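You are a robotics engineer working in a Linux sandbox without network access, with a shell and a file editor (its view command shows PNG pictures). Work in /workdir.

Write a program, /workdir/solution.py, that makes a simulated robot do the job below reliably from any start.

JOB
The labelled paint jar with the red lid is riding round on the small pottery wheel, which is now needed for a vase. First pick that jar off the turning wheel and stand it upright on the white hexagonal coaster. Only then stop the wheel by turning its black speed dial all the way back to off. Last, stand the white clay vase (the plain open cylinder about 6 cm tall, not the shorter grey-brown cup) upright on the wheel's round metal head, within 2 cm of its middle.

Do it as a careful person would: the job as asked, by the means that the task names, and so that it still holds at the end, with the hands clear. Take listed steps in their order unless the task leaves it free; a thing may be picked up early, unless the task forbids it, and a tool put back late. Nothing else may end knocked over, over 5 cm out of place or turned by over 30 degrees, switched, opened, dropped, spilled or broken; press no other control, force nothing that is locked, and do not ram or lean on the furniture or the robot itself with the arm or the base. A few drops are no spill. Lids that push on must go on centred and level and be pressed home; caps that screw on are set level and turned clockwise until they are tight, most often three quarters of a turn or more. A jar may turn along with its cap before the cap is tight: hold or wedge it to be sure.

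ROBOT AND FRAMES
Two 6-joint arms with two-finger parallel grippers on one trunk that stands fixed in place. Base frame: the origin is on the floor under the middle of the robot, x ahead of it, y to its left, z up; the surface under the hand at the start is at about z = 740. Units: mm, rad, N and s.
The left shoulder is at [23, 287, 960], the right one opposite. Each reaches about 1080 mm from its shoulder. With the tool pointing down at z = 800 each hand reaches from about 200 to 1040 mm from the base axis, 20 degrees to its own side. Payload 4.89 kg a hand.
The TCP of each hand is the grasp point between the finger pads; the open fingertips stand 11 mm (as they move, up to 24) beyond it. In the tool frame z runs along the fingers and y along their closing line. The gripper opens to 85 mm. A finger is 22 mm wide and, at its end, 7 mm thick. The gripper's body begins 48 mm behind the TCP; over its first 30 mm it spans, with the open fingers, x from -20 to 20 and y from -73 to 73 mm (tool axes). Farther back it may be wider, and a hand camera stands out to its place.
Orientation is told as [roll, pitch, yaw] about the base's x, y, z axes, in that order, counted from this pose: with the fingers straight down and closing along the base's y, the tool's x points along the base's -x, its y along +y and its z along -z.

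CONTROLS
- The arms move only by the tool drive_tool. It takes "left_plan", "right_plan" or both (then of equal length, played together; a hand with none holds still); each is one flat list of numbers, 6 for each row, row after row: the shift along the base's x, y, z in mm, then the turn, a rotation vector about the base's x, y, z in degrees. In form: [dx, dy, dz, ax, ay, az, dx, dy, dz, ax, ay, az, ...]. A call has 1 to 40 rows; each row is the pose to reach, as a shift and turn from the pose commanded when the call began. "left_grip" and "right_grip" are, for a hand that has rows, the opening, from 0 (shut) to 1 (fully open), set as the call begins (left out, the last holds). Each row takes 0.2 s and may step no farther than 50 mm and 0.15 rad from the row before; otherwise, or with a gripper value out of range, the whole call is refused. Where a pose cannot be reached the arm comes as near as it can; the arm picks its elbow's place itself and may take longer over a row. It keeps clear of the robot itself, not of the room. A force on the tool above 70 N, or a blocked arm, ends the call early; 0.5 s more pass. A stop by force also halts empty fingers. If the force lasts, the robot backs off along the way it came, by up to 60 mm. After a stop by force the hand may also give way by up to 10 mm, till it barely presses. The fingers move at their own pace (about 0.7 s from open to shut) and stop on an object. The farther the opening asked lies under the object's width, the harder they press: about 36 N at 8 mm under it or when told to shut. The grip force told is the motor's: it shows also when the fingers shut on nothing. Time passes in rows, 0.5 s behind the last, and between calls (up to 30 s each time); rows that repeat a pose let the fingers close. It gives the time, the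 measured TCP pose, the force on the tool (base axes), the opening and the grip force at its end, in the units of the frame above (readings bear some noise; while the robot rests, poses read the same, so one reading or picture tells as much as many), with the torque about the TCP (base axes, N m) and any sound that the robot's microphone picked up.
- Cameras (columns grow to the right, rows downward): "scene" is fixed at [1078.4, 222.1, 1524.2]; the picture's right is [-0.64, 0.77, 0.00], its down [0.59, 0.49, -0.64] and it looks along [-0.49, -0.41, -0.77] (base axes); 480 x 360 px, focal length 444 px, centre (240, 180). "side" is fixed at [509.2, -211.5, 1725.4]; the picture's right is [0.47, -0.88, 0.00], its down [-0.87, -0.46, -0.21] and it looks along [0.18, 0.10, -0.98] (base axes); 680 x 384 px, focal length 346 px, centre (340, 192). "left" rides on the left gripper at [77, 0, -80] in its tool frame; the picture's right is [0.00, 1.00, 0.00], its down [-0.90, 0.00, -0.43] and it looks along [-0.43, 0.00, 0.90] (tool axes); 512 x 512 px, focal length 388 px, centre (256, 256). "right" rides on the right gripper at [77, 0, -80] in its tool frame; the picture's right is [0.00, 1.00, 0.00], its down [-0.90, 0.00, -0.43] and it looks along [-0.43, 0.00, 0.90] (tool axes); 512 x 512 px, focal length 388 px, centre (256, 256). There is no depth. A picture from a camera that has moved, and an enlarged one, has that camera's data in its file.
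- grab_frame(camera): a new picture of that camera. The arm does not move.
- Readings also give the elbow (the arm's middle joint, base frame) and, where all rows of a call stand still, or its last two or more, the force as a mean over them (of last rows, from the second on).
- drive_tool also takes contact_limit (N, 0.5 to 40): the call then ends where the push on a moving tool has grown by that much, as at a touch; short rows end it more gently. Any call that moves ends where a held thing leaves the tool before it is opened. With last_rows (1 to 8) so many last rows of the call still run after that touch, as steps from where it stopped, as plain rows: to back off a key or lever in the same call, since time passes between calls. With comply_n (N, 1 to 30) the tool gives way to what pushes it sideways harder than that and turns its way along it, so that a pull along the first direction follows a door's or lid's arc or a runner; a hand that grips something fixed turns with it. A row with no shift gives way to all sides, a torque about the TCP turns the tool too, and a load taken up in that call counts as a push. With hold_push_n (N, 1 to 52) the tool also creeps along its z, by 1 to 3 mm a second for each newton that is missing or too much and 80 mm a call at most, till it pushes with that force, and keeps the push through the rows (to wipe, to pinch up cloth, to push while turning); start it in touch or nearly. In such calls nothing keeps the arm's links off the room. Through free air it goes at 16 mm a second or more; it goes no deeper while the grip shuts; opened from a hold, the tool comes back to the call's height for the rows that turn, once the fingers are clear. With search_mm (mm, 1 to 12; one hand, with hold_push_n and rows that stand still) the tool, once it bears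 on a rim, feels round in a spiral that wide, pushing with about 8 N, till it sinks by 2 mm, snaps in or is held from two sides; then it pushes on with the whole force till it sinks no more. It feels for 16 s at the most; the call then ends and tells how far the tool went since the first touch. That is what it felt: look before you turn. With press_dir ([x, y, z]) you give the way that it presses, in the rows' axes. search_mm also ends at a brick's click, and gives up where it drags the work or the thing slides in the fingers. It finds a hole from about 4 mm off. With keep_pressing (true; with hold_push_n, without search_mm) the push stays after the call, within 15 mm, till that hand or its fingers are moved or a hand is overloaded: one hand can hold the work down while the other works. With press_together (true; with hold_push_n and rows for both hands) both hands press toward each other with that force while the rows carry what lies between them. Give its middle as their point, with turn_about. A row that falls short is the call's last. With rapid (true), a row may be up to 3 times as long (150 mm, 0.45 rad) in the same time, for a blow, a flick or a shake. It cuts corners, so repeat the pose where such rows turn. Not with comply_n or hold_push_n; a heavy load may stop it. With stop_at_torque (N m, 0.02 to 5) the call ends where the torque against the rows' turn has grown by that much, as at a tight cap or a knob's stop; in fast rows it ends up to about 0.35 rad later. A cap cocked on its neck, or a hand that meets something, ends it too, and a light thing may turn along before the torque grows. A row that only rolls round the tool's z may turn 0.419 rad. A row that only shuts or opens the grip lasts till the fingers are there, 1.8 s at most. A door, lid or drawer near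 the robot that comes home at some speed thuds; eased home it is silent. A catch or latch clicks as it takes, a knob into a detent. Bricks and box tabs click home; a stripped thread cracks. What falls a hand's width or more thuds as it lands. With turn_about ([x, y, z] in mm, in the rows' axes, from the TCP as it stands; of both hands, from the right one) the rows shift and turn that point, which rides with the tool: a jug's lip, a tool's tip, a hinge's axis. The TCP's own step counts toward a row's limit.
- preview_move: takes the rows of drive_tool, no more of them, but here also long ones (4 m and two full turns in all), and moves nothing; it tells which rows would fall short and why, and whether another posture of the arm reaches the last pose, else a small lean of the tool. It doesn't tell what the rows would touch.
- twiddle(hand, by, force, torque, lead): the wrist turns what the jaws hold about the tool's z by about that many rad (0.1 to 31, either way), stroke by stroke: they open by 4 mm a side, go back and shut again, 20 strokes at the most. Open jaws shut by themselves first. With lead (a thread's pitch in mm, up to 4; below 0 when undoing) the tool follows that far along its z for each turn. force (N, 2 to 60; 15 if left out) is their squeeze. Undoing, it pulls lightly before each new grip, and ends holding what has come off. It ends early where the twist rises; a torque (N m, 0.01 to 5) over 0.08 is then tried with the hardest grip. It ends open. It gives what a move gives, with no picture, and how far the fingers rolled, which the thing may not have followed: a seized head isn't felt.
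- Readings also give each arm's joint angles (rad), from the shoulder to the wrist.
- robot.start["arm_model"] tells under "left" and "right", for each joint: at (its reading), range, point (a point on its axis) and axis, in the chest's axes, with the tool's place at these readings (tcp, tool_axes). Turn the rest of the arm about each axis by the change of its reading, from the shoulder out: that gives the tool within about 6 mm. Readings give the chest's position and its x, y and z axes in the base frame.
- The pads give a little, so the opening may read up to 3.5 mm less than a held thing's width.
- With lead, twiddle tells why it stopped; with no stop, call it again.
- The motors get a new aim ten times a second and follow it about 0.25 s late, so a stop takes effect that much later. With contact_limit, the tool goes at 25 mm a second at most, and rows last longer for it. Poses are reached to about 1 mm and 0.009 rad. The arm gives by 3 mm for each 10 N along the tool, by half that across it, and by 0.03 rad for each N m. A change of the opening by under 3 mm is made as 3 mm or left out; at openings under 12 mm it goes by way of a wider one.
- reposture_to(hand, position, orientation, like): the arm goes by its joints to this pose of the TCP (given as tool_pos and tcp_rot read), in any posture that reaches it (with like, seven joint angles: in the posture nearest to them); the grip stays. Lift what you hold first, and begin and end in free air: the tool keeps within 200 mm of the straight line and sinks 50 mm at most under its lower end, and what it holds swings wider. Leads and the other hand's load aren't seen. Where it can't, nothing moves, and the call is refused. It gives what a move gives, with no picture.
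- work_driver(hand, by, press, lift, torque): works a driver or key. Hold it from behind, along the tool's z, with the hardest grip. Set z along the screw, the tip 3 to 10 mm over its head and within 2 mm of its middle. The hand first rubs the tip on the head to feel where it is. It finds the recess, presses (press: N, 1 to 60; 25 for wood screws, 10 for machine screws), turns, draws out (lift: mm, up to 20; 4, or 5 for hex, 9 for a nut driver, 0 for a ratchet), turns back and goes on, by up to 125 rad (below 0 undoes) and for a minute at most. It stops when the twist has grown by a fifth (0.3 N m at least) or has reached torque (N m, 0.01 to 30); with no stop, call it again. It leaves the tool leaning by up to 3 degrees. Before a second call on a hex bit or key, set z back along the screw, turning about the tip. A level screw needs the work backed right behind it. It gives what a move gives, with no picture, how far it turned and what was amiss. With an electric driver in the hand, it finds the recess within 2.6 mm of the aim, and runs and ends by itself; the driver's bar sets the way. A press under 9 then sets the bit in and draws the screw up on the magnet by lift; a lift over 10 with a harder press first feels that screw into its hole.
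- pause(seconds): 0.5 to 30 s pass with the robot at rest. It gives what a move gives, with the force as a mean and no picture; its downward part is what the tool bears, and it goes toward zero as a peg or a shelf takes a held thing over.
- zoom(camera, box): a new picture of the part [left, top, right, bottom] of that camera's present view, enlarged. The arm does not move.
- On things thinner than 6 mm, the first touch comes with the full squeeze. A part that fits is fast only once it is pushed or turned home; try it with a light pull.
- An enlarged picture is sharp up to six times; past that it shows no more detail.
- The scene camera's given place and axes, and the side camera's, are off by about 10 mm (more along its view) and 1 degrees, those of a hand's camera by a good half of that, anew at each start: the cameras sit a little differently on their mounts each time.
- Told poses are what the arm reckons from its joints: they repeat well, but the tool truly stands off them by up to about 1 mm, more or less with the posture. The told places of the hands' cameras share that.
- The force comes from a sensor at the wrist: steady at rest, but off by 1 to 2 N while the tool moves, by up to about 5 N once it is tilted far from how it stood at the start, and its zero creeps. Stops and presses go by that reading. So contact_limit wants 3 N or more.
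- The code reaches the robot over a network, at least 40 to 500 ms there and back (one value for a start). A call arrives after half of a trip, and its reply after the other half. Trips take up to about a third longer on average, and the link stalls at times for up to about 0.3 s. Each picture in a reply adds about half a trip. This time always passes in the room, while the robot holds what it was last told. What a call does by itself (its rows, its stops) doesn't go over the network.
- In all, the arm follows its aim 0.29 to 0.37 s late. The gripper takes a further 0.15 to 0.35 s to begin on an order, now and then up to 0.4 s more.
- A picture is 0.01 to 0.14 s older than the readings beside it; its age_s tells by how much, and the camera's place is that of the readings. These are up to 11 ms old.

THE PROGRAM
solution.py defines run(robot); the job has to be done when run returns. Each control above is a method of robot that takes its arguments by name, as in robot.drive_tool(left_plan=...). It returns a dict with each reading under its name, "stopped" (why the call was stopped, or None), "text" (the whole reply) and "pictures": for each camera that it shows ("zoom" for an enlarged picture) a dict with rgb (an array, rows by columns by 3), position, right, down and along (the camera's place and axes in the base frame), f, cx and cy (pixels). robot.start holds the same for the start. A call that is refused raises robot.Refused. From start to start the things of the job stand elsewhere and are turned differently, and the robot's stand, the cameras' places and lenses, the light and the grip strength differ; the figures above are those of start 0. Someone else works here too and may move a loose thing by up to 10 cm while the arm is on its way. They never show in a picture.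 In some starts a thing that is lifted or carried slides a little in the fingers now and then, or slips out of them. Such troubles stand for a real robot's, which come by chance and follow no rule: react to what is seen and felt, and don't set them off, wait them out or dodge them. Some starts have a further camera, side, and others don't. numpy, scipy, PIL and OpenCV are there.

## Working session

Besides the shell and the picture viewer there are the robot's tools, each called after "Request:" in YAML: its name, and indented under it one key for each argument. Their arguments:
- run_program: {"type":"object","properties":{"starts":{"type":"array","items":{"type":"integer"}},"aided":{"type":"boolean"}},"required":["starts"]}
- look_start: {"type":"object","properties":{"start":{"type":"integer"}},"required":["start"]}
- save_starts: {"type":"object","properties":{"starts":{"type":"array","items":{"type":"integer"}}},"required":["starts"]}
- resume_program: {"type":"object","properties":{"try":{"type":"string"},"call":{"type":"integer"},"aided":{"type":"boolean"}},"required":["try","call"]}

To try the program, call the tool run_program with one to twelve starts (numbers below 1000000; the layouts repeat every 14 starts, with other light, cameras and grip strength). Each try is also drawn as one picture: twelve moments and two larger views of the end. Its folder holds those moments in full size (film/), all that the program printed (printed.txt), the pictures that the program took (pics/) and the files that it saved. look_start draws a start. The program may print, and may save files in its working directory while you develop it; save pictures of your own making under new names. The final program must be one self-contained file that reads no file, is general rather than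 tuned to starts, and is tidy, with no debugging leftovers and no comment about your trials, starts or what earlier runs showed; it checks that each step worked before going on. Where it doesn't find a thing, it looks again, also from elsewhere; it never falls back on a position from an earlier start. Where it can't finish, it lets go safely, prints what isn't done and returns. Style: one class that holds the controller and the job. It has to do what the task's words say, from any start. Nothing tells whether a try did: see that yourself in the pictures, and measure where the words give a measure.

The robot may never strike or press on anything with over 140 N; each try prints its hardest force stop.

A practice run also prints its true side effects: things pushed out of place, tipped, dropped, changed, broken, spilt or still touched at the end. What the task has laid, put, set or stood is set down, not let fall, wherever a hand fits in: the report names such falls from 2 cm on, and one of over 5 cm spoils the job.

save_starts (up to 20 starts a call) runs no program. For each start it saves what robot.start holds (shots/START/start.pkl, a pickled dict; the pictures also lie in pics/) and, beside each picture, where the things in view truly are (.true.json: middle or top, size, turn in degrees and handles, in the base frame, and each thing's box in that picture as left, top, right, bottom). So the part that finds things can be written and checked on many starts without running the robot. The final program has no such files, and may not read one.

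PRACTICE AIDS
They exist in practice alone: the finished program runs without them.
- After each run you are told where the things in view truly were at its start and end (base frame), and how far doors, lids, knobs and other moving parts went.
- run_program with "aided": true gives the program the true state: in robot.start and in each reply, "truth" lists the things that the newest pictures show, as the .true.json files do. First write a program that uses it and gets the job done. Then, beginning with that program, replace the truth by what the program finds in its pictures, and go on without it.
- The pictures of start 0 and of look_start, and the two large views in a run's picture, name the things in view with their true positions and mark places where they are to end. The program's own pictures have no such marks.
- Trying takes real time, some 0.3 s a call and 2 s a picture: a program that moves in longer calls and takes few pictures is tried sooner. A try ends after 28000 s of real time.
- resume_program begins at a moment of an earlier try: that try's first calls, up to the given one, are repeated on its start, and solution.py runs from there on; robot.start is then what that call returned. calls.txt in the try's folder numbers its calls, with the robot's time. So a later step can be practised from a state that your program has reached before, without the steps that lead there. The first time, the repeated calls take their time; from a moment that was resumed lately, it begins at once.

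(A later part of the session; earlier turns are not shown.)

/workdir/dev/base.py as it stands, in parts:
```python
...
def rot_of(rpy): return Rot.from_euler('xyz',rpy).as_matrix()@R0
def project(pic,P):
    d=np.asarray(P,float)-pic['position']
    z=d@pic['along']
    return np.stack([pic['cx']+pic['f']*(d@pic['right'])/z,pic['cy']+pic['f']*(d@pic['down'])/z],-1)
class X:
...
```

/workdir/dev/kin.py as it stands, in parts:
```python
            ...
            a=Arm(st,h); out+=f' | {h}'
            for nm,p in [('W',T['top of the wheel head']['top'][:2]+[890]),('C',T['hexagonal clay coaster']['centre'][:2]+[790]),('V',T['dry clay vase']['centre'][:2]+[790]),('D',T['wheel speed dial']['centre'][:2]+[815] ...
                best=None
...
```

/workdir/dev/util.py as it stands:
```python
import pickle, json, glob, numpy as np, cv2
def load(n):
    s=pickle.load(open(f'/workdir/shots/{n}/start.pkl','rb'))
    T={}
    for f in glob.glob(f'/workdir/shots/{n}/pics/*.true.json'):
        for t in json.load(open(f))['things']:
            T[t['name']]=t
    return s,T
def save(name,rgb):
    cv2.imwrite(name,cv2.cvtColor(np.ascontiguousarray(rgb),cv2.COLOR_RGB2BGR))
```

View /workdir/dev/m.png

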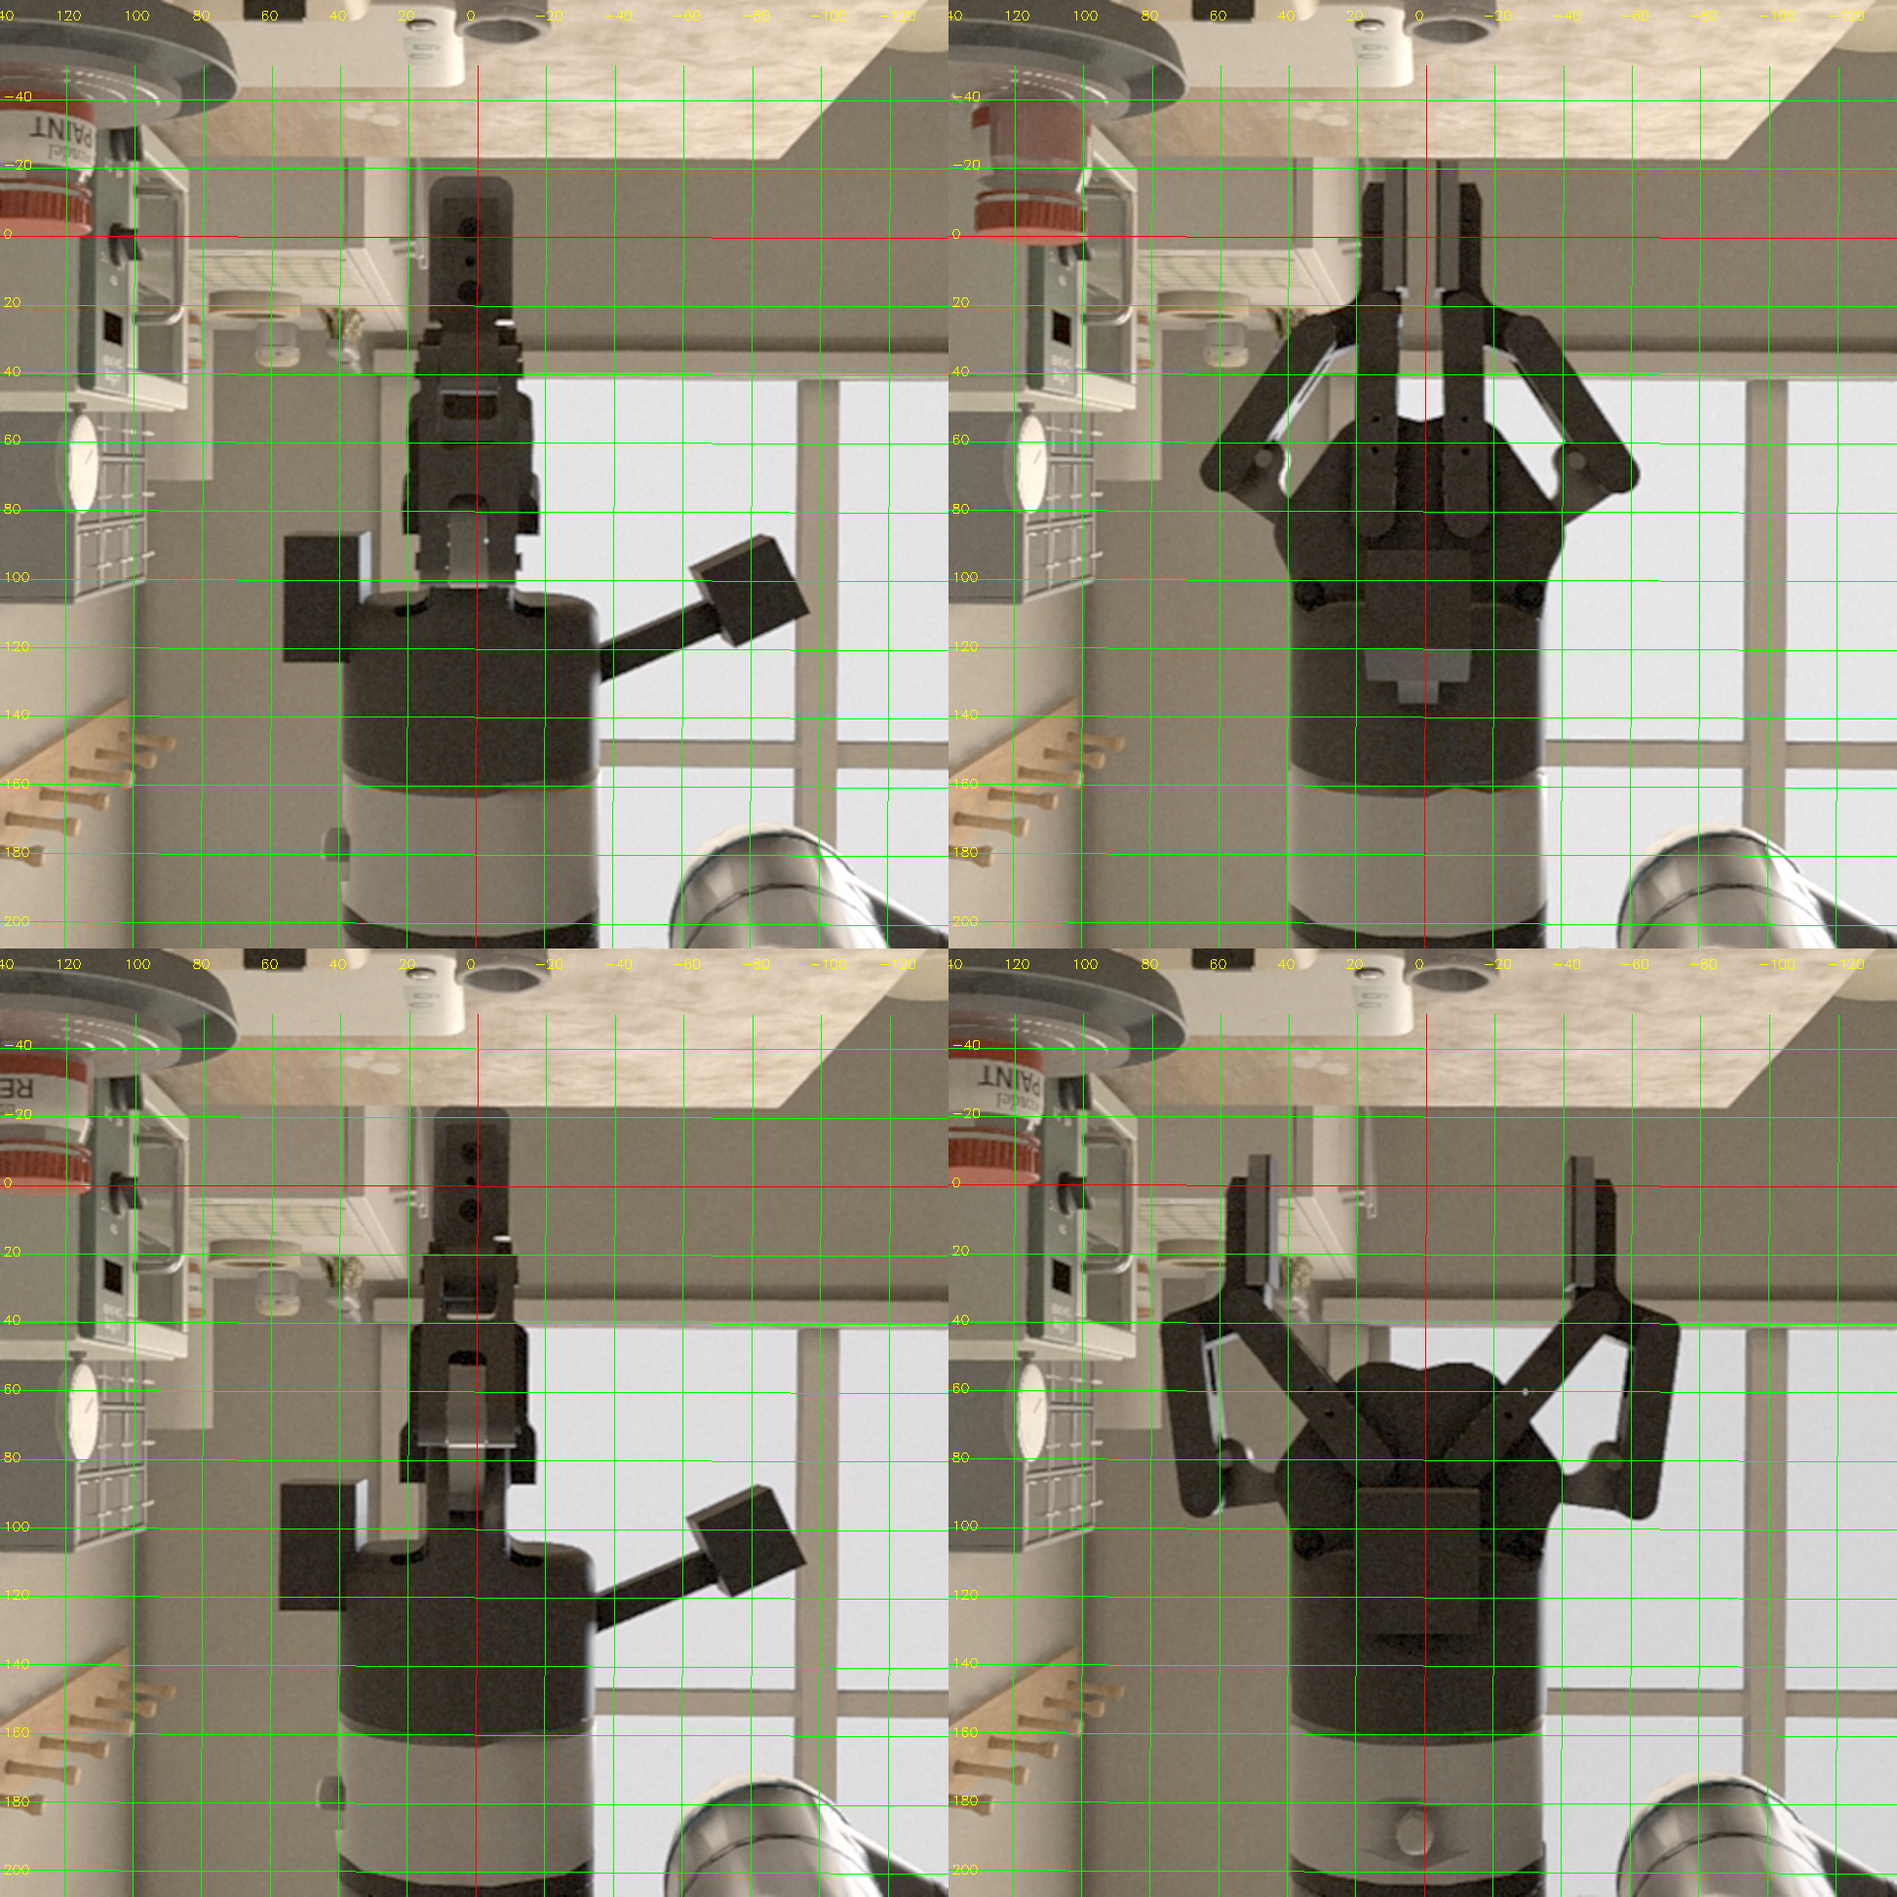

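```bash
cd /workdir/dev; cat > mount.py <<'E'
from util import *
from base import *
M=[]
for n in range(20):
    s,T=load(n)
    for h in ['left','right']:
        p=s['pictures'][h]; R=rot_of(s[h+'_tcp_rot']); M.append(np.r_[R.T@(p['position']-s[h+'_tool_pos']),R.T@p['along'],R.T@p['right']])
M=np.array(M); np.set_printoptions(suppress=True,precision=4,linewidth=150); print(M[::2].mean(0),M[::2].std(0),M[1::2].mean(0),M[1::2].std(0),sep='\n')
for n in [2,5,10,4]:
    log,st=pickle.load(open(f'/workdir/runs/003_start{n}/log.pkl','rb'))
    M=[]
    for o in log:
        if 'pose' in o:
            p=o['pictures'][o['hand']]; P,R=o['pose']; M.append(np.r_[R.T@(p['position']-P),R.T@p['along'],R.T@p['right']])
    M=np.array(M); print(n,M.mean(0),M.std(0),sep='\n')
E
python3 mount.py
```

```text
[ 76.7203   0.0032 -79.6502  -0.4301  -0.0003   0.9028  -0.0004   1.       0.0001]
[1.1807 0.6328 1.1505 0.0007 0.0009 0.0004 0.0009 0.     0.0009]
[ 77.097   -0.1343 -79.367   -0.4301  -0.0002   0.9028  -0.0002   1.       0.0001]
[0.523  0.6505 0.1439 0.001  0.001  0.0005 0.0009 0.     0.0011]
2
[ 77.1396  -0.2087 -79.9686  -0.4296  -0.0002   0.903   -0.0007   1.      -0.0002]
[0.4669 0.4723 0.3265 0.0009 0.001  0.0004 0.0006 0.     0.001 ]
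5
[ 76.855   -0.2737 -79.9081  -0.4304  -0.0001   0.9026  -0.001    1.      -0.0003]
[0.6026 0.5891 0.399  0.0009 0.001  0.0004 0.0006 0.     0.001 ]
10
[ 76.6762   0.0005 -79.3803  -0.4303  -0.0006   0.9027  -0.0011   1.       0.0002]
[0.1135 0.3077 0.1377 0.0008 0.0014 0.0004 0.0008 0.0001 0.0015]
4
[ 77.0179   0.1792 -79.352   -0.4305   0.       0.9026  -0.0013   1.      -0.0006]
[0.348  0.6272 0.2343 0.0007 0.0007 0.0003 0.0005 0.     0.0007]
```

```bash
cd /workdir/dev; cat > mount.py <<'E'
from util import *
from base import *
from kin import *
np.set_printoptions(suppress=True,precision=4,linewidth=150)
for n in range(20):
    s,T=load(n)
    for h in ['left']:
        p=s['pictures'][h]; R=rot_of(s[h+'_tcp_rot']); print(n,np.r_[R.T@(p['position']-s[h+'_tool_pos']),R.T@p['along'],R.T@p['right']], np.array(s['arm_model'][h]['tcp'])+s['chest position']-s[h+'_tool_pos'])
log,st=pickle.load(open(f'/workdir/runs/003_start2/log.pkl','rb'))
for o in log:
    if 'pose' in o:
        p=o['pictures'][o['hand']]; P,R=o['pose']; print(np.r_[R.T@(p['position']-P),R.T@p['along'],R.T@p['right']])
E
python3 mount.py
```

```text
0 [ 77.4022   1.0452 -79.7     -0.4294  -0.       0.9032   0.0006   1.       0.0003] [-0.1 -0.1 -0.1]
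1 [ 76.1985   0.321  -80.0008  -0.431    0.0003   0.9024  -0.0005   1.      -0.0006] [ 0.  -0.3  0. ]
2 [ 77.9     -0.4    -79.9     -0.4302   0.       0.9027  -0.0011   1.      -0.0005] [-0.2  0.2  0.1]
3 [ 76.4      0.4402 -79.901   -0.4291  -0.0008   0.9033  -0.0002   1.       0.0007] [-0.2  0.1  0.1]
4 [ 77.4     -0.7    -79.9     -0.4305   0.0003   0.9025  -0.0016   1.      -0.001 ] [ 0.1  0.1 -0.2]
5 [ 76.5608  -0.7    -80.347   -0.4306  -0.0006   0.9024  -0.0013   1.       0.0001] [0.2 0.2 0. ]
6 [ 77.2      0.9    -79.8     -0.43     0.0011   0.9028  -0.001    1.      -0.0018] [ 0.1 -0.2 -0.2]
7 [ 76.7     -0.7    -79.8     -0.4299   0.0015   0.9029  -0.0009   1.      -0.002 ] [-0.1 -0.1  0. ]
8 [ 79.4      0.4    -79.6     -0.4292  -0.0005   0.9032   0.0001   1.       0.0006] [0.  0.1 0.1]
9 [ 78.0005  -0.422  -79.9     -0.4313   0.0002   0.9022  -0.0001   1.      -0.0002] [ 0.  -0.2  0.2]
10 [ 77.1      0.8    -80.1     -0.4294  -0.0012   0.9031  -0.0016   1.       0.0005] [-0.1 -0.2 -0.1]
11 [ 75.7832   0.016  -79.6038  -0.4309   0.0003   0.9023   0.0013   1.       0.0002] [ 0.  -0.1 -0.2]
12 [ 77.7     -0.7    -79.8     -0.4298  -0.0006   0.9029   0.001    1.       0.001 ] [-0.1 -0.1 -0.1]
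13 [ 76.14     0.4    -80.0524  -0.4289  -0.0015   0.9034  -0.0007   1.       0.0013] [0.  0.1 0. ]
14 [ 76.7596   0.9608 -79.7499  -0.4308   0.0002   0.9024   0.001    1.       0.0002] [ 0.1 -0.1  0.1]
15 [ 75.86     0.2    -79.9484  -0.4303  -0.0022   0.9026  -0.0023   1.       0.0014] [0.3 0.2 0.1]
16 [ 76.8016  -0.7464 -80.2     -0.4313   0.0001   0.9022  -0.0005   1.      -0.0005] [-0.2 -0.   0.3]
17 [ 73.3      0.2494 -74.6997  -0.43    -0.0016   0.9028  -0.0001   1.       0.0017] [-0.1  0.1 -0.1]
18 [ 75.9     -0.4    -79.9     -0.4302  -0.0004   0.9028  -0.0001   1.       0.0004] [0.2 0.1 0. ]
19 [ 75.9     -0.9    -80.1     -0.4294  -0.0003   0.9031  -0.0004   1.       0.0001] [0.1 0.1 0. ]
[ 77.4547  -0.2404 -79.8084  -0.4281   0.0007   0.9038   0.       1.      -0.0008]
[ 77.4635  -0.1945 -79.7688  -0.4288   0.0008   0.9034  -0.0017   1.      -0.0017]
[ 77.5761  -0.2489 -80.1514  -0.4286  -0.0012   0.9034  -0.0015   1.       0.0006]
[ 77.4596   0.4417 -80.0815  -0.4296   0.0016   0.903    0.       1.      -0.0019]
[ 77.07     0.6541 -80.2045  -0.4309  -0.0006   0.9024  -0.0003   1.       0.0005]
[ 77.2425  -0.5683 -80.0213  -0.4293  -0.0009   0.9031  -0.0007   1.       0.0007]
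[ 76.5205  -0.9808 -80.1496  -0.4299  -0.001    0.9028  -0.0009   1.       0.0006]
[ 76.443    0.049  -80.251   -0.4309  -0.0011   0.9024  -0.0011   1.       0.0008]
[ 76.4414  -0.8799 -80.2157  -0.4305  -0.0014   0.9026  -0.0013   1.       0.001 ]
[ 77.8555  -0.3    -79.9439  -0.4293   0.0012   0.9032   0.0001   1.      -0.0013]
[ 77.0092  -0.0276 -79.0585  -0.4299   0.0001   0.9029  -0.0006   1.      -0.0004]
```

```bash
cd /workdir/dev; cat > ba.py <<'E'
from util import *
from base import *
from scipy.optimize import least_squares
from scipy.ndimage import map_coordinates, gaussian_filter
np.set_printoptions(suppress=True,precision=3,linewidth=150)
a=np.arcsin(0.4301)
MOUNT=np.array([[0,1,0],[-np.cos(a),0,-np.sin(a)],[-np.sin(a),0,np.cos(a)]]).T
def cam(pic,pose,m):
    P,R=pose; A=R@MOUNT@Rot.from_rotvec(np.radians(m[3:6])).as_matrix()
    return dict(pic,position=P+R@(np.array([77,0,-80.])+m[:3]),right=A[:,0],down=A[:,1],along=A[:,2])
def find(pic,P,T,reach,sign):
    g=pic.setdefault('g',gaussian_filter(pic['rgb'].astype(float).mean(2),0.7))
    px=project(pic,P); t=project(pic,P+0.1*T)-px; t/=np.linalg.norm(t,axis=1)[:,None]; n=np.c_[t[:,1],-t[:,0]]
    offs=np.arange(-reach,reach+.01,.25); q=px[:,None]+offs[None,:,None]*n[:,None]
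    prof=map_coordinates(g,[q[...,1]-.5,q[...,0]-.5],order=1,mode='nearest')
    d=prof[:,:-4]-prof[:,4:]; d=np.abs(d) if sign==0 else d*sign
    k=d.argmax(1); st=d.max(1)
    return px+n*offs[k+2][:,None],n,st>3
def circle(c,r,n=90):
    t=np.linspace(0,2*np.pi,n,endpoint=False)
    return np.array(c)+r*np.c_[np.cos(t),np.sin(t),0*t],np.c_[-np.sin(t),np.cos(t),0*t]
def solve(n,W):
    log,st=pickle.load(open(f'/workdir/runs/003_start{n}/log.pkl','rb'))
    V=[(o['pictures'][o['hand']],o['pose']) for o in log if 'pose' in o]
    V=[v for v in V if v[0]['along'][2]<-0.5]
    x=np.r_[np.zeros(6),W[:2],60,86.5,834,842]
    def model(x): return [circle([x[6],x[7],x[11]],x[8]),circle([x[6],x[7],x[10]],x[9])]
    for reach in [18,14,10,7,5,3,2,2]:
        obs=[]
        for pic,pose in V:
            c=cam(pic,pose,x)
            obs.append([find(c,P,T,reach,s) for (P,T),s in zip(model(x),[-1,0])]); pic['g']=c['g']
        def res(y):
            r=[(y[:3])/5,y[3:6]/1,[(y[8]-60)/(1 if reach<6 else .01),(y[9]-86.5)/(1 if reach<6 else .01),(y[10]-834)/3,(y[11]-842)/(1 if reach<6 else .01)]]
            for (pic,pose),ob in zip(V,obs):
                c=cam(pic,pose,y)
                for (P,T),(tg,nn,ok) in zip(model(y),ob): r.append((((project(c,P)-tg)*nn).sum(1))[ok])
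            return np.concatenate(r)
        s=least_squares(res,x,loss='cauchy',f_scale=max(.5,reach/5)); x=s.x
    print(n,x,np.median(np.abs(s.fun)))
    return x,V
if __name__=='__main__':
    out={}
    for n,W in [(2,[700,580]),(5,[750,580]),(10,[976,-85]),(4,[976,-85])]:
        x,V=solve(n,np.array(W,float)); out[n]=(x,V)
    pickle.dump(out,open('ba.pkl','wb'))
    x,V=out[2]; ims=[]
    for pic,pose in V[:8]:
        c=cam(pic,pose,x); im=pic['rgb'].copy()
        for P in [circle([x[6],x[7],x[11]],x[8])[0],circle([x[6],x[7],x[10]],x[9])[0],circle([595,580,786],15,30)[0]]:
            for u,v in project(c,P): cv2.circle(im,(int(u),int(v)),1,(0,255,0),-1)
        ims.append(im)
    save('m.png',np.vstack([np.hstack(ims[:4]),np.hstack(ims[4:])]))
E
python3 ba.py
```

```text
2 [ -8.495   1.725   4.374  -0.676   0.     -0.477 700.443 579.56   60.047  86.725 833.882 842.321] 0.2691420418959572
5 [ 10.654  -1.795  -8.1    -0.439   0.012   0.649 749.399 579.479  59.9    86.262 832.475 840.698] 0.27598003938709026
10 [  0.564   1.046  -9.342   0.592   0.491   0.382 976.068 -85.167  60.255  86.903 832.865 841.622] 0.2653301544787171
4 [  0.231   0.037  -7.336  -0.004  -0.574   0.682 975.716 -84.556  60.326  86.902 833.474 842.205] 0.2555724555363703
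```

View /workdir/dev/m.png

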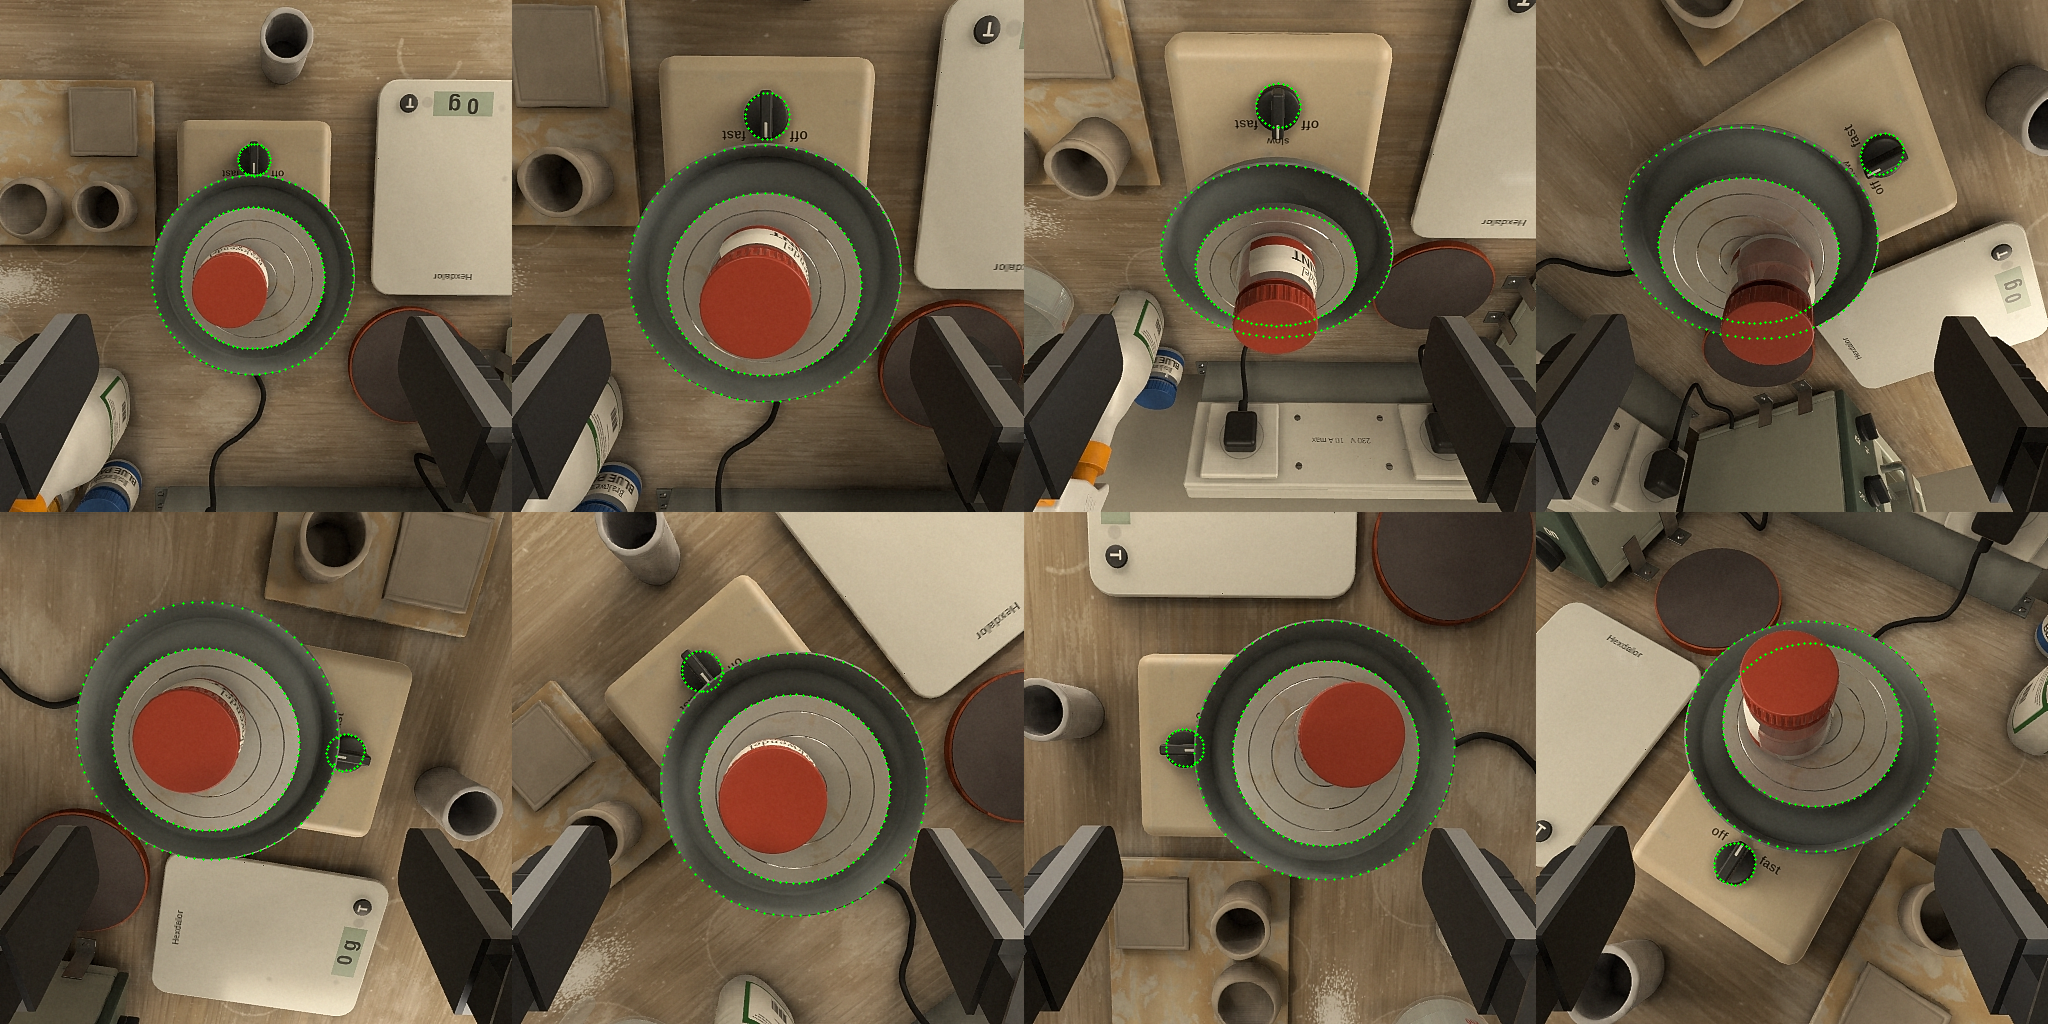

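```bash
cd /workdir/dev; cat > fcal.py <<'E'
from ba import *
out=pickle.load(open('ba.pkl','rb'))
def fingers(g):
    yi,yo,zt,xa,za,xw=g
    P=[];T=[]
    for s in (1,-1):
        for a,b,n in [((xa,yi+1,za),(xa,yo-1,za),12),((-6,yi,zt),(6,yi,zt),12),((-xw,yi,-22),(-xw,yi,4),20),((xw,yo,6),(xw,yo,0),10)]:
            a=np.array(a)*[1,s,1];b=np.array(b)*[1,s,1]
            P.append(np.linspace(a,b,n)); T.append(np.tile((b-a)/np.linalg.norm(b-a)*s,(n,1)))
    return np.vstack(P),np.vstack(T)
I=(np.zeros(3),np.eye(3))
g0=np.array([42.6,50,11,10.4,9.8,11])
if __name__=='__main__':
  ims=[]
  for n,(x,V) in out.items():
    mean=np.mean([v[0]['rgb'] for v in V],0); pic=dict(V[0][0],rgb=mean); pic.pop('g',0)
    c=cam(pic,I,x); g=g0.copy()
    for reach in [5,3,2]:
        tg,nn,ok=find(c,*fingers(g),reach,0)
        s=least_squares(lambda y:np.r_[((project(c,fingers(y)[0])-tg)*nn).sum(1)[ok],(y-g0)/1],g,loss='cauchy',f_scale=.7); g=s.x
    print(n,g,np.median(np.abs(s.fun)))
    im=cv2.resize((255*(mean/255)**.6).astype(np.uint8),None,fx=3,fy=3,interpolation=cv2.INTER_CUBIC)
    for u,v in project(c,fingers(g0)[0])*3: cv2.circle(im,(int(u),int(v)),1,(0,255,0),-1)
    ims.append(np.hstack([im[840:,:480],im[840:,-480:]]))
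  save('m.png',np.vstack([np.hstack(ims[:2]),np.hstack(ims[2:])]))
E
python3 fcal.py
```

```text
2 [41.945 50.177  9.278  9.392  9.541  9.781] 0.36133787971392256
5 [43.335 49.84  12.644  9.743  9.452 10.922] 0.38296669369815906
10 [42.982 49.709 11.28   9.972  9.563 10.98 ] 0.34256255627050836
4 [42.875 49.552 10.651  9.209  9.56  10.98 ] 0.260910178702584
```

View /workdir/dev/m.png

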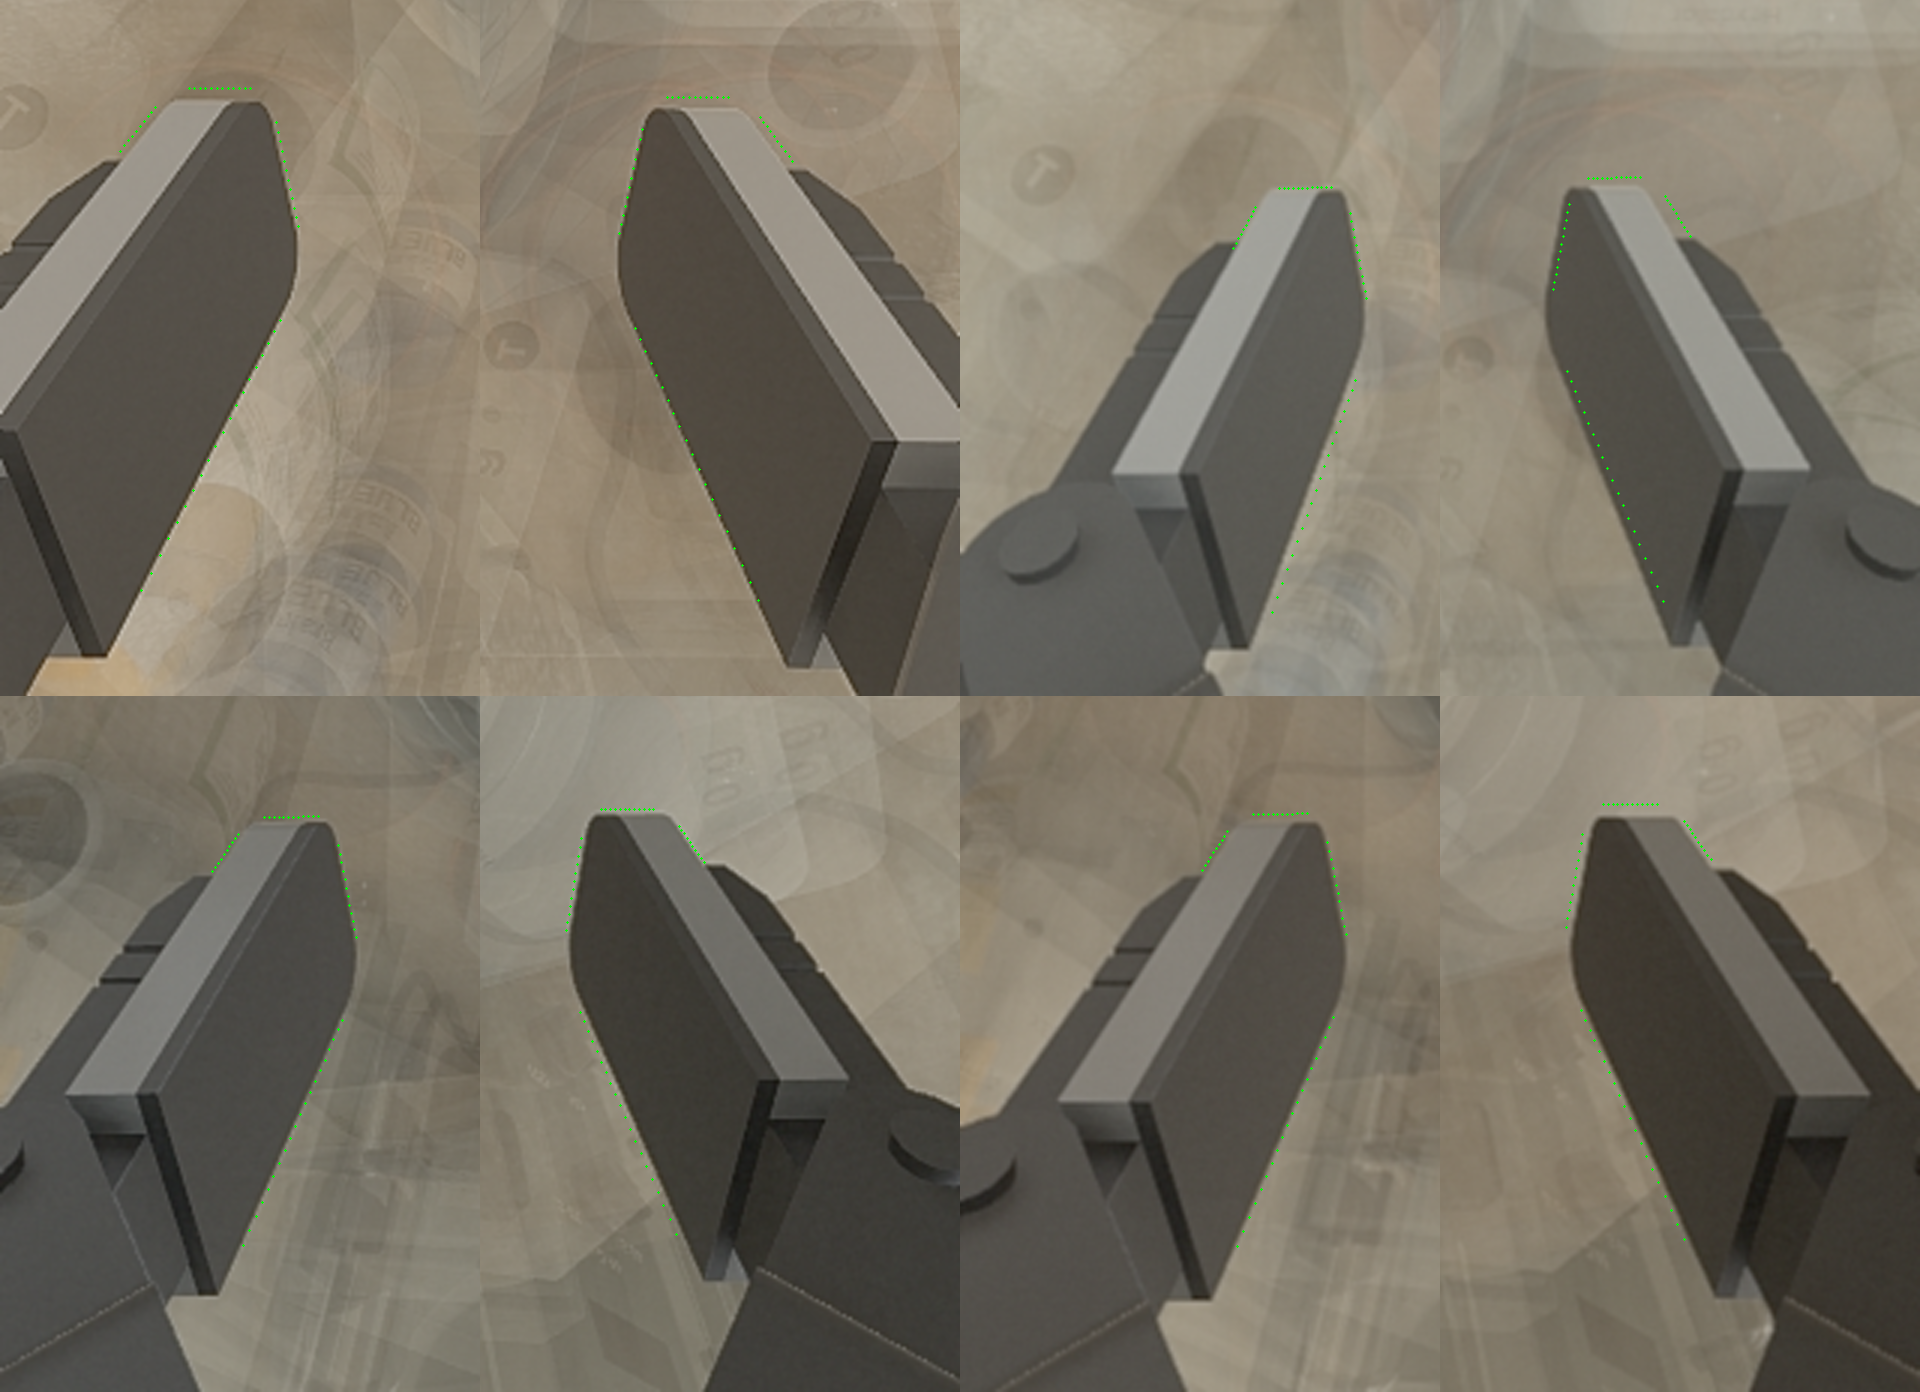

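```bash
cd /workdir/dev; cat > fcal2.py <<'E'
from ba import *
out=pickle.load(open('ba.pkl','rb'))
def fingers(g):
    yi,yo,zt,xa,za,xw,zr=g
    P=[];T=[]
    for s in (1,-1):
        for a,b,n in [((xa,yi+1,za),(xa,yo-1,za),12),((-6,yi,zt),(6,yi,zt),14),((-xw,yi,-23),(-xw,yi,4),24),((xw,yo,5),(xw,yo,-24),20),((xw,yi+2,zr),(xw,yo-1,zr),6)]:
            a=np.array(a)*[1,s,1];b=np.array(b)*[1,s,1]
            P.append(np.linspace(a,b,n)); T.append(np.tile((b-a)/np.linalg.norm(b-a)*s,(n,1)))
    return np.vstack(P),np.vstack(T)
I=(np.zeros(3),np.eye(3))
g0=np.array([42.7,50,11,9.6,9.5,11,-26.5])
def findc(pic,P,T,reach):
    g=cv2.GaussianBlur(np.sqrt(pic['rgb'].astype(np.float32)),(0,0),0.7)
    px=project(pic,P); t=project(pic,P+0.1*T)-px; t/=np.linalg.norm(t,axis=1)[:,None]; n=np.c_[t[:,1],-t[:,0]]
    offs=np.arange(-reach,reach+.01,.25); q=(px[:,None]+offs[None,:,None]*n[:,None]-.5).astype(np.float32)
    prof=cv2.remap(g,q,None,cv2.INTER_LINEAR,borderMode=cv2.BORDER_REPLICATE)
    d=np.linalg.norm(prof[:,:-4]-prof[:,4:],axis=2)
    k=d.argmax(1); st=d.max(1)
    return px+n*offs[k+2][:,None],n,(st>.25)&(px.min(1)>3)&(px.max(1)<509)
keys=list(out); X=np.r_[g0,np.concatenate([np.r_[out[n][0][:8],842] for n in keys])]
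means=[dict(out[n][1][0][0],rgb=np.mean([v[0]['rgb'] for v in out[n][1]],0)) for n in keys]
def model(x): return [circle([x[6],x[7],x[8]],60.1,40),circle([x[6],x[7],x[8]-8.5],86.7,40)]
for reach in [6,4,3,2]:
    obs=[]
    for i,n in enumerate(keys):
        x=X[7+9*i:16+9*i]
        obs.append((findc(cam(means[i],I,x),*fingers(X[:7]),reach),[[find(cam(pic,pose,x),P,T,2,s) for (P,T),s in zip(model(x),[-1,0])] for pic,pose in out[n][1]]))
    def res(Y):
        r=[(Y[:7]-g0)/.5]
        for i,n in enumerate(keys):
            y=Y[7+9*i:16+9*i]; tg,nn,ok=obs[i][0]
            r.append(((project(cam(means[i],I,y),fingers(Y[:7])[0])-tg)*nn).sum(1)[ok]); r.append([(y[8]-842)/.5])
            for (pic,pose),ob in zip(out[n][1],obs[i][1]):
                c=cam(pic,pose,y)
                for (P,T),(tg,nn,ok) in zip(model(y),ob): r.append(.3*(((project(c,P)-tg)*nn).sum(1))[ok])
        return np.concatenate(r)
    s=least_squares(res,X,loss='cauchy',f_scale=max(.5,reach/5)); X=s.x
    print(X[:7],np.median(np.abs(s.fun)))
print(X[7:].reshape(4,9)); g=X[:7]
for i,n in enumerate(keys):
    for pic in [means[i]]+[v[0] for v in out[n][1][:3]]:
        x=X[7+9*i:13+9*i]+[1,1,1,0,0,0]
        for reach in [8,5,3,2]:
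            tg,nn,ok=findc(cam(pic,I,x),*fingers(g),reach)
            s=least_squares(lambda y:np.r_[((project(cam(pic,I,y),fingers(g)[0])-tg)*nn).sum(1)[ok],y[:3]/6,y[3:]/.6],x,loss='cauchy',f_scale=max(.5,reach/5)); x=s.x
        print(n,x-X[7+9*i:13+9*i],ok.sum(),np.median(np.abs(s.fun)))
E
python3 fcal2.py
```

```text
[ 42.76   49.476  11.005   9.654   9.558  10.937 -26.423] 0.1197398234084211
[ 42.783  49.468  11.057   9.639   9.617  10.953 -26.427] 0.11454936698153592
[ 42.782  49.455  11.072   9.668   9.595  10.967 -26.424] 0.12907109267385214
[ 42.773  49.444  11.038   9.657   9.629  10.967 -26.428] 0.1322281592255151
[[ -8.043   2.013   4.548  -0.776  -0.063  -0.43  700.422 579.498 842.484]
 [ 11.262  -1.387  -9.019  -0.479  -0.063   0.195 749.504 579.63  840.878]
 [ -0.001   0.799  -9.058   0.654   0.544   0.413 975.881 -85.161 841.79 ]
 [ -0.004  -0.593  -6.574  -0.01   -0.449   0.434 975.673 -84.443 842.172]]
2 [ 0.046 -0.068  0.044 -0.044  0.034 -0.001] 137 0.21461897994548929
2 [-0.04   0.152 -0.015  0.048 -0.051  0.053] 137 0.20478744056714535
2 [-0.012  0.438 -0.049  0.038 -0.173  0.097] 137 0.23482826181957597
2 [-0.034  0.075 -0.003  0.045 -0.     0.074] 137 0.18801887020170246
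5 [ 0.217 -0.225  0.236 -0.17   0.087 -0.034] 152 0.20632607926737995
5 [ 0.256 -0.069  0.176 -0.17   0.022 -0.031] 152 0.19377631188106487
5 [-0.076  0.346 -0.266  0.113 -0.104  0.106] 152 0.23281308015095517
5 [ 0.101 -0.071  0.07  -0.058  0.038  0.002] 152 0.23541196572531553
10 [-0.017 -0.415 -0.03   0.019  0.17  -0.062] 152 0.2257305961599297
10 [-0.117  0.608 -0.141  0.082 -0.237  0.103] 152 0.25175338300769967
10 [ 0.032  0.269  0.006 -0.033 -0.108  0.049] 152 0.22448440389436586
10 [ 0.138  0.191  0.12  -0.118 -0.066  0.041] 151 0.22274654298049573
4 [-0.154 -0.003 -0.145  0.114  0.002 -0.004] 152 0.19304118083257316
4 [-0.074 -0.065 -0.117  0.056  0.003 -0.043] 148 0.22132302945375393
4 [-0.202  0.204 -0.246  0.181 -0.117  0.015] 144 0.214741866594223
4 [-0.03   0.003 -0.075  0.032 -0.03  -0.036] 150 0.2324854545290807
```

Request:
save_starts:
  starts: [20,21,22,23,24,25,26,27,28,29,30,31,32,33,34,35,36,37,38,39]

```text
shots/20: start.pkl, pics/000_scene.true.json, pics/000_right.true.json, pics/000_left.true.json, pics/000_side.true.json
shots/21: start.pkl, pics/000_scene.true.json, pics/000_right.true.json, pics/000_left.true.json, pics/000_side.true.json
shots/22: start.pkl, pics/000_scene.true.json, pics/000_right.true.json, pics/000_left.true.json, pics/000_side.true.json
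shots/23: start.pkl, pics/000_scene.true.json, pics/000_right.true.json, pics/000_left.true.json, pics/000_side.true.json
shots/24: start.pkl, pics/000_scene.true.json, pics/000_right.true.json, pics/000_left.true.json, pics/000_side.true.json
shots/25: start.pkl, pics/000_scene.true.json, pics/000_right.true.json, pics/000_left.true.json, pics/000_side.true.json
shots/26: start.pkl, pics/000_scene.true.json, pics/000_right.true.json, pics/000_left.true.json, pics/000_side.true.json
shots/27: start.pkl, pics/000_scene.true.json, pics/000_right.true.json, pics/000_left.true.json, pics/000_side.true.json
shots/28: start.pkl, pics/000_scene.true.json, pics/000_right.true.json, pics/000_left.true.json, pics/000_side.true.json
shots/29: start.pkl, pics/000_scene.true.json, pics/000_right.true.json, pics/000_left.true.json, pics/000_side.true.json
shots/30: start.pkl, pics/000_scene.true.json, pics/000_right.true.json, pics/000_left.true.json, pics/000_side.true.json
shots/31: start.pkl, pics/000_scene.true.json, pics/000_right.true.json, pics/000_left.true.json, pics/000_side.true.json
shots/32: start.pkl, pics/000_scene.true.json, pics/000_right.true.json, pics/000_left.true.json, pics/000_side.true.json
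shots/33: start.pkl, pics/000_scene.true.json, pics/000_right.true.json, pics/000_left.true.json, pics/000_side.true.json
shots/34: start.pkl, pics/000_scene.true.json, pics/000_right.true.json, pics/000_left.true.json, pics/000_side.true.json
shots/35: start.pkl, pics/000_scene.true.json, pics/000_right.true.json, pics/000_left.true.json, pics/000_side.true.json
shots/36: start.pkl, pics/000_scene.true.json, pics/000_right.true.json, pics/000_left.true.json, pics/000_side.true.json
shots/37: start.pkl, pics/000_scene.true.json, pics/000_right.true.json, pics/000_left.true.json, pics/000_side.true.json
shots/38: start.pkl, pics/000_scene.true.json, pics/000_right.true.json, pics/000_left.true.json, pics/000_side.true.json
shots/39: start.pkl, pics/000_scene.true.json, pics/000_right.true.json, pics/000_left.true.json, pics/000_side.true.json
```

Request:
save_starts:
  starts: [40,41,42,43,44,45,46,47,48,49,50,51,52,53,54,55,1056,2057,3058,4059]

```text
shots/40: start.pkl, pics/000_scene.true.json, pics/000_right.true.json, pics/000_left.true.json, pics/000_side.true.json
shots/41: start.pkl, pics/000_scene.true.json, pics/000_right.true.json, pics/000_left.true.json, pics/000_side.true.json
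shots/42: start.pkl, pics/000_scene.true.json, pics/000_right.true.json, pics/000_left.true.json, pics/000_side.true.json
shots/43: start.pkl, pics/000_scene.true.json, pics/000_right.true.json, pics/000_left.true.json, pics/000_side.true.json
shots/44: start.pkl, pics/000_scene.true.json, pics/000_right.true.json, pics/000_left.true.json, pics/000_side.true.json
shots/45: start.pkl, pics/000_scene.true.json, pics/000_right.true.json, pics/000_left.true.json, pics/000_side.true.json
shots/46: start.pkl, pics/000_scene.true.json, pics/000_right.true.json, pics/000_left.true.json, pics/000_side.true.json
shots/47: start.pkl, pics/000_scene.true.json, pics/000_right.true.json, pics/000_left.true.json, pics/000_side.true.json
shots/48: start.pkl, pics/000_scene.true.json, pics/000_right.true.json, pics/000_left.true.json, pics/000_side.true.json
shots/49: start.pkl, pics/000_scene.true.json, pics/000_right.true.json, pics/000_left.true.json, pics/000_side.true.json
shots/50: start.pkl, pics/000_scene.true.json, pics/000_right.true.json, pics/000_left.true.json, pics/000_side.true.json
shots/51: start.pkl, pics/000_scene.true.json, pics/000_right.true.json, pics/000_left.true.json, pics/000_side.true.json
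shots/52: start.pkl, pics/000_scene.true.json, pics/000_right.true.json, pics/000_left.true.json, pics/000_side.true.json
shots/53: start.pkl, pics/000_scene.true.json, pics/000_right.true.json, pics/000_left.true.json, pics/000_side.true.json
shots/54: start.pkl, pics/000_scene.true.json, pics/000_right.true.json, pics/000_left.true.json, pics/000_side.true.json
shots/55: start.pkl, pics/000_scene.true.json, pics/000_right.true.json, pics/000_left.true.json, pics/000_side.true.json
shots/1056: start.pkl, pics/000_scene.true.json, pics/000_right.true.json, pics/000_left.true.json, pics/000_side.true.json
shots/2057: start.pkl, pics/000_scene.true.json, pics/000_right.true.json, pics/000_left.true.json, pics/000_side.true.json
shots/3058: start.pkl, pics/000_scene.true.json, pics/000_right.true.json, pics/000_left.true.json, pics/000_side.true.json
shots/4059: start.pkl, pics/000_scene.true.json, pics/000_right.true.json, pics/000_left.true.json, pics/000_side.true.json
```

```bash
cd /workdir/dev; cat >> util.py <<'E'
import os
ALL=sorted(int(d) for d in os.listdir('/workdir/shots'))
def layout_truth():
    L={}
    for n in ALL:
        for k,v in load(n)[1].items(): L.setdefault(n%14,{})[k]=v
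    return L
E
cat > crops.py <<'E'
from util import *
from base import *
L=layout_truth()
def flat(p,c,half,z,s=1.0):
    g=np.arange(-half,half,s); X,Y=np.meshgrid(c[0]+g,c[1]+g)
    q=(project(p,np.stack([X,Y,np.full_like(X,z)],-1))-.5).astype(np.float32)
    return cv2.remap(p['rgb'],q,None,cv2.INTER_CUBIC)
rows=[]
for n in ALL:
    s,T=load(n); t={**L[n%14],**T}; p=s['pictures']['scene']
    if (np.array(t['dry clay vase']['centre'])!=L[n%14]['dry clay vase']['centre']).any(): print('differs',n)
    im=np.hstack([flat(p,t[k]['centre'],70,z,1.5) for k,z in [('hexagonal clay coaster',747),('dry clay vase',803),('damp clay cup',800),('red paint jar',902)]])
    cv2.putText(im,str(n),(2,12),0,.45,(255,255,0),1); rows.append(im)
    if 'side' not in s['pictures']: print('no side',n)
save('m.png',np.hstack([np.vstack(rows[i:i+12]) for i in range(0,60,12)]))
E
python3 crops.py
```

```text
Traceback (most recent call last):
  File "/workdir/dev/crops.py", line 12, in <module>
    im=np.hstack([flat(p,t[k]['centre'],70,z,1.5) for k,z in [('hexagonal clay coaster',747),('dry clay vase',803),('damp clay cup',800),('red paint jar',902)]])
                         ~^^^
KeyError: 'damp clay cup'
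```

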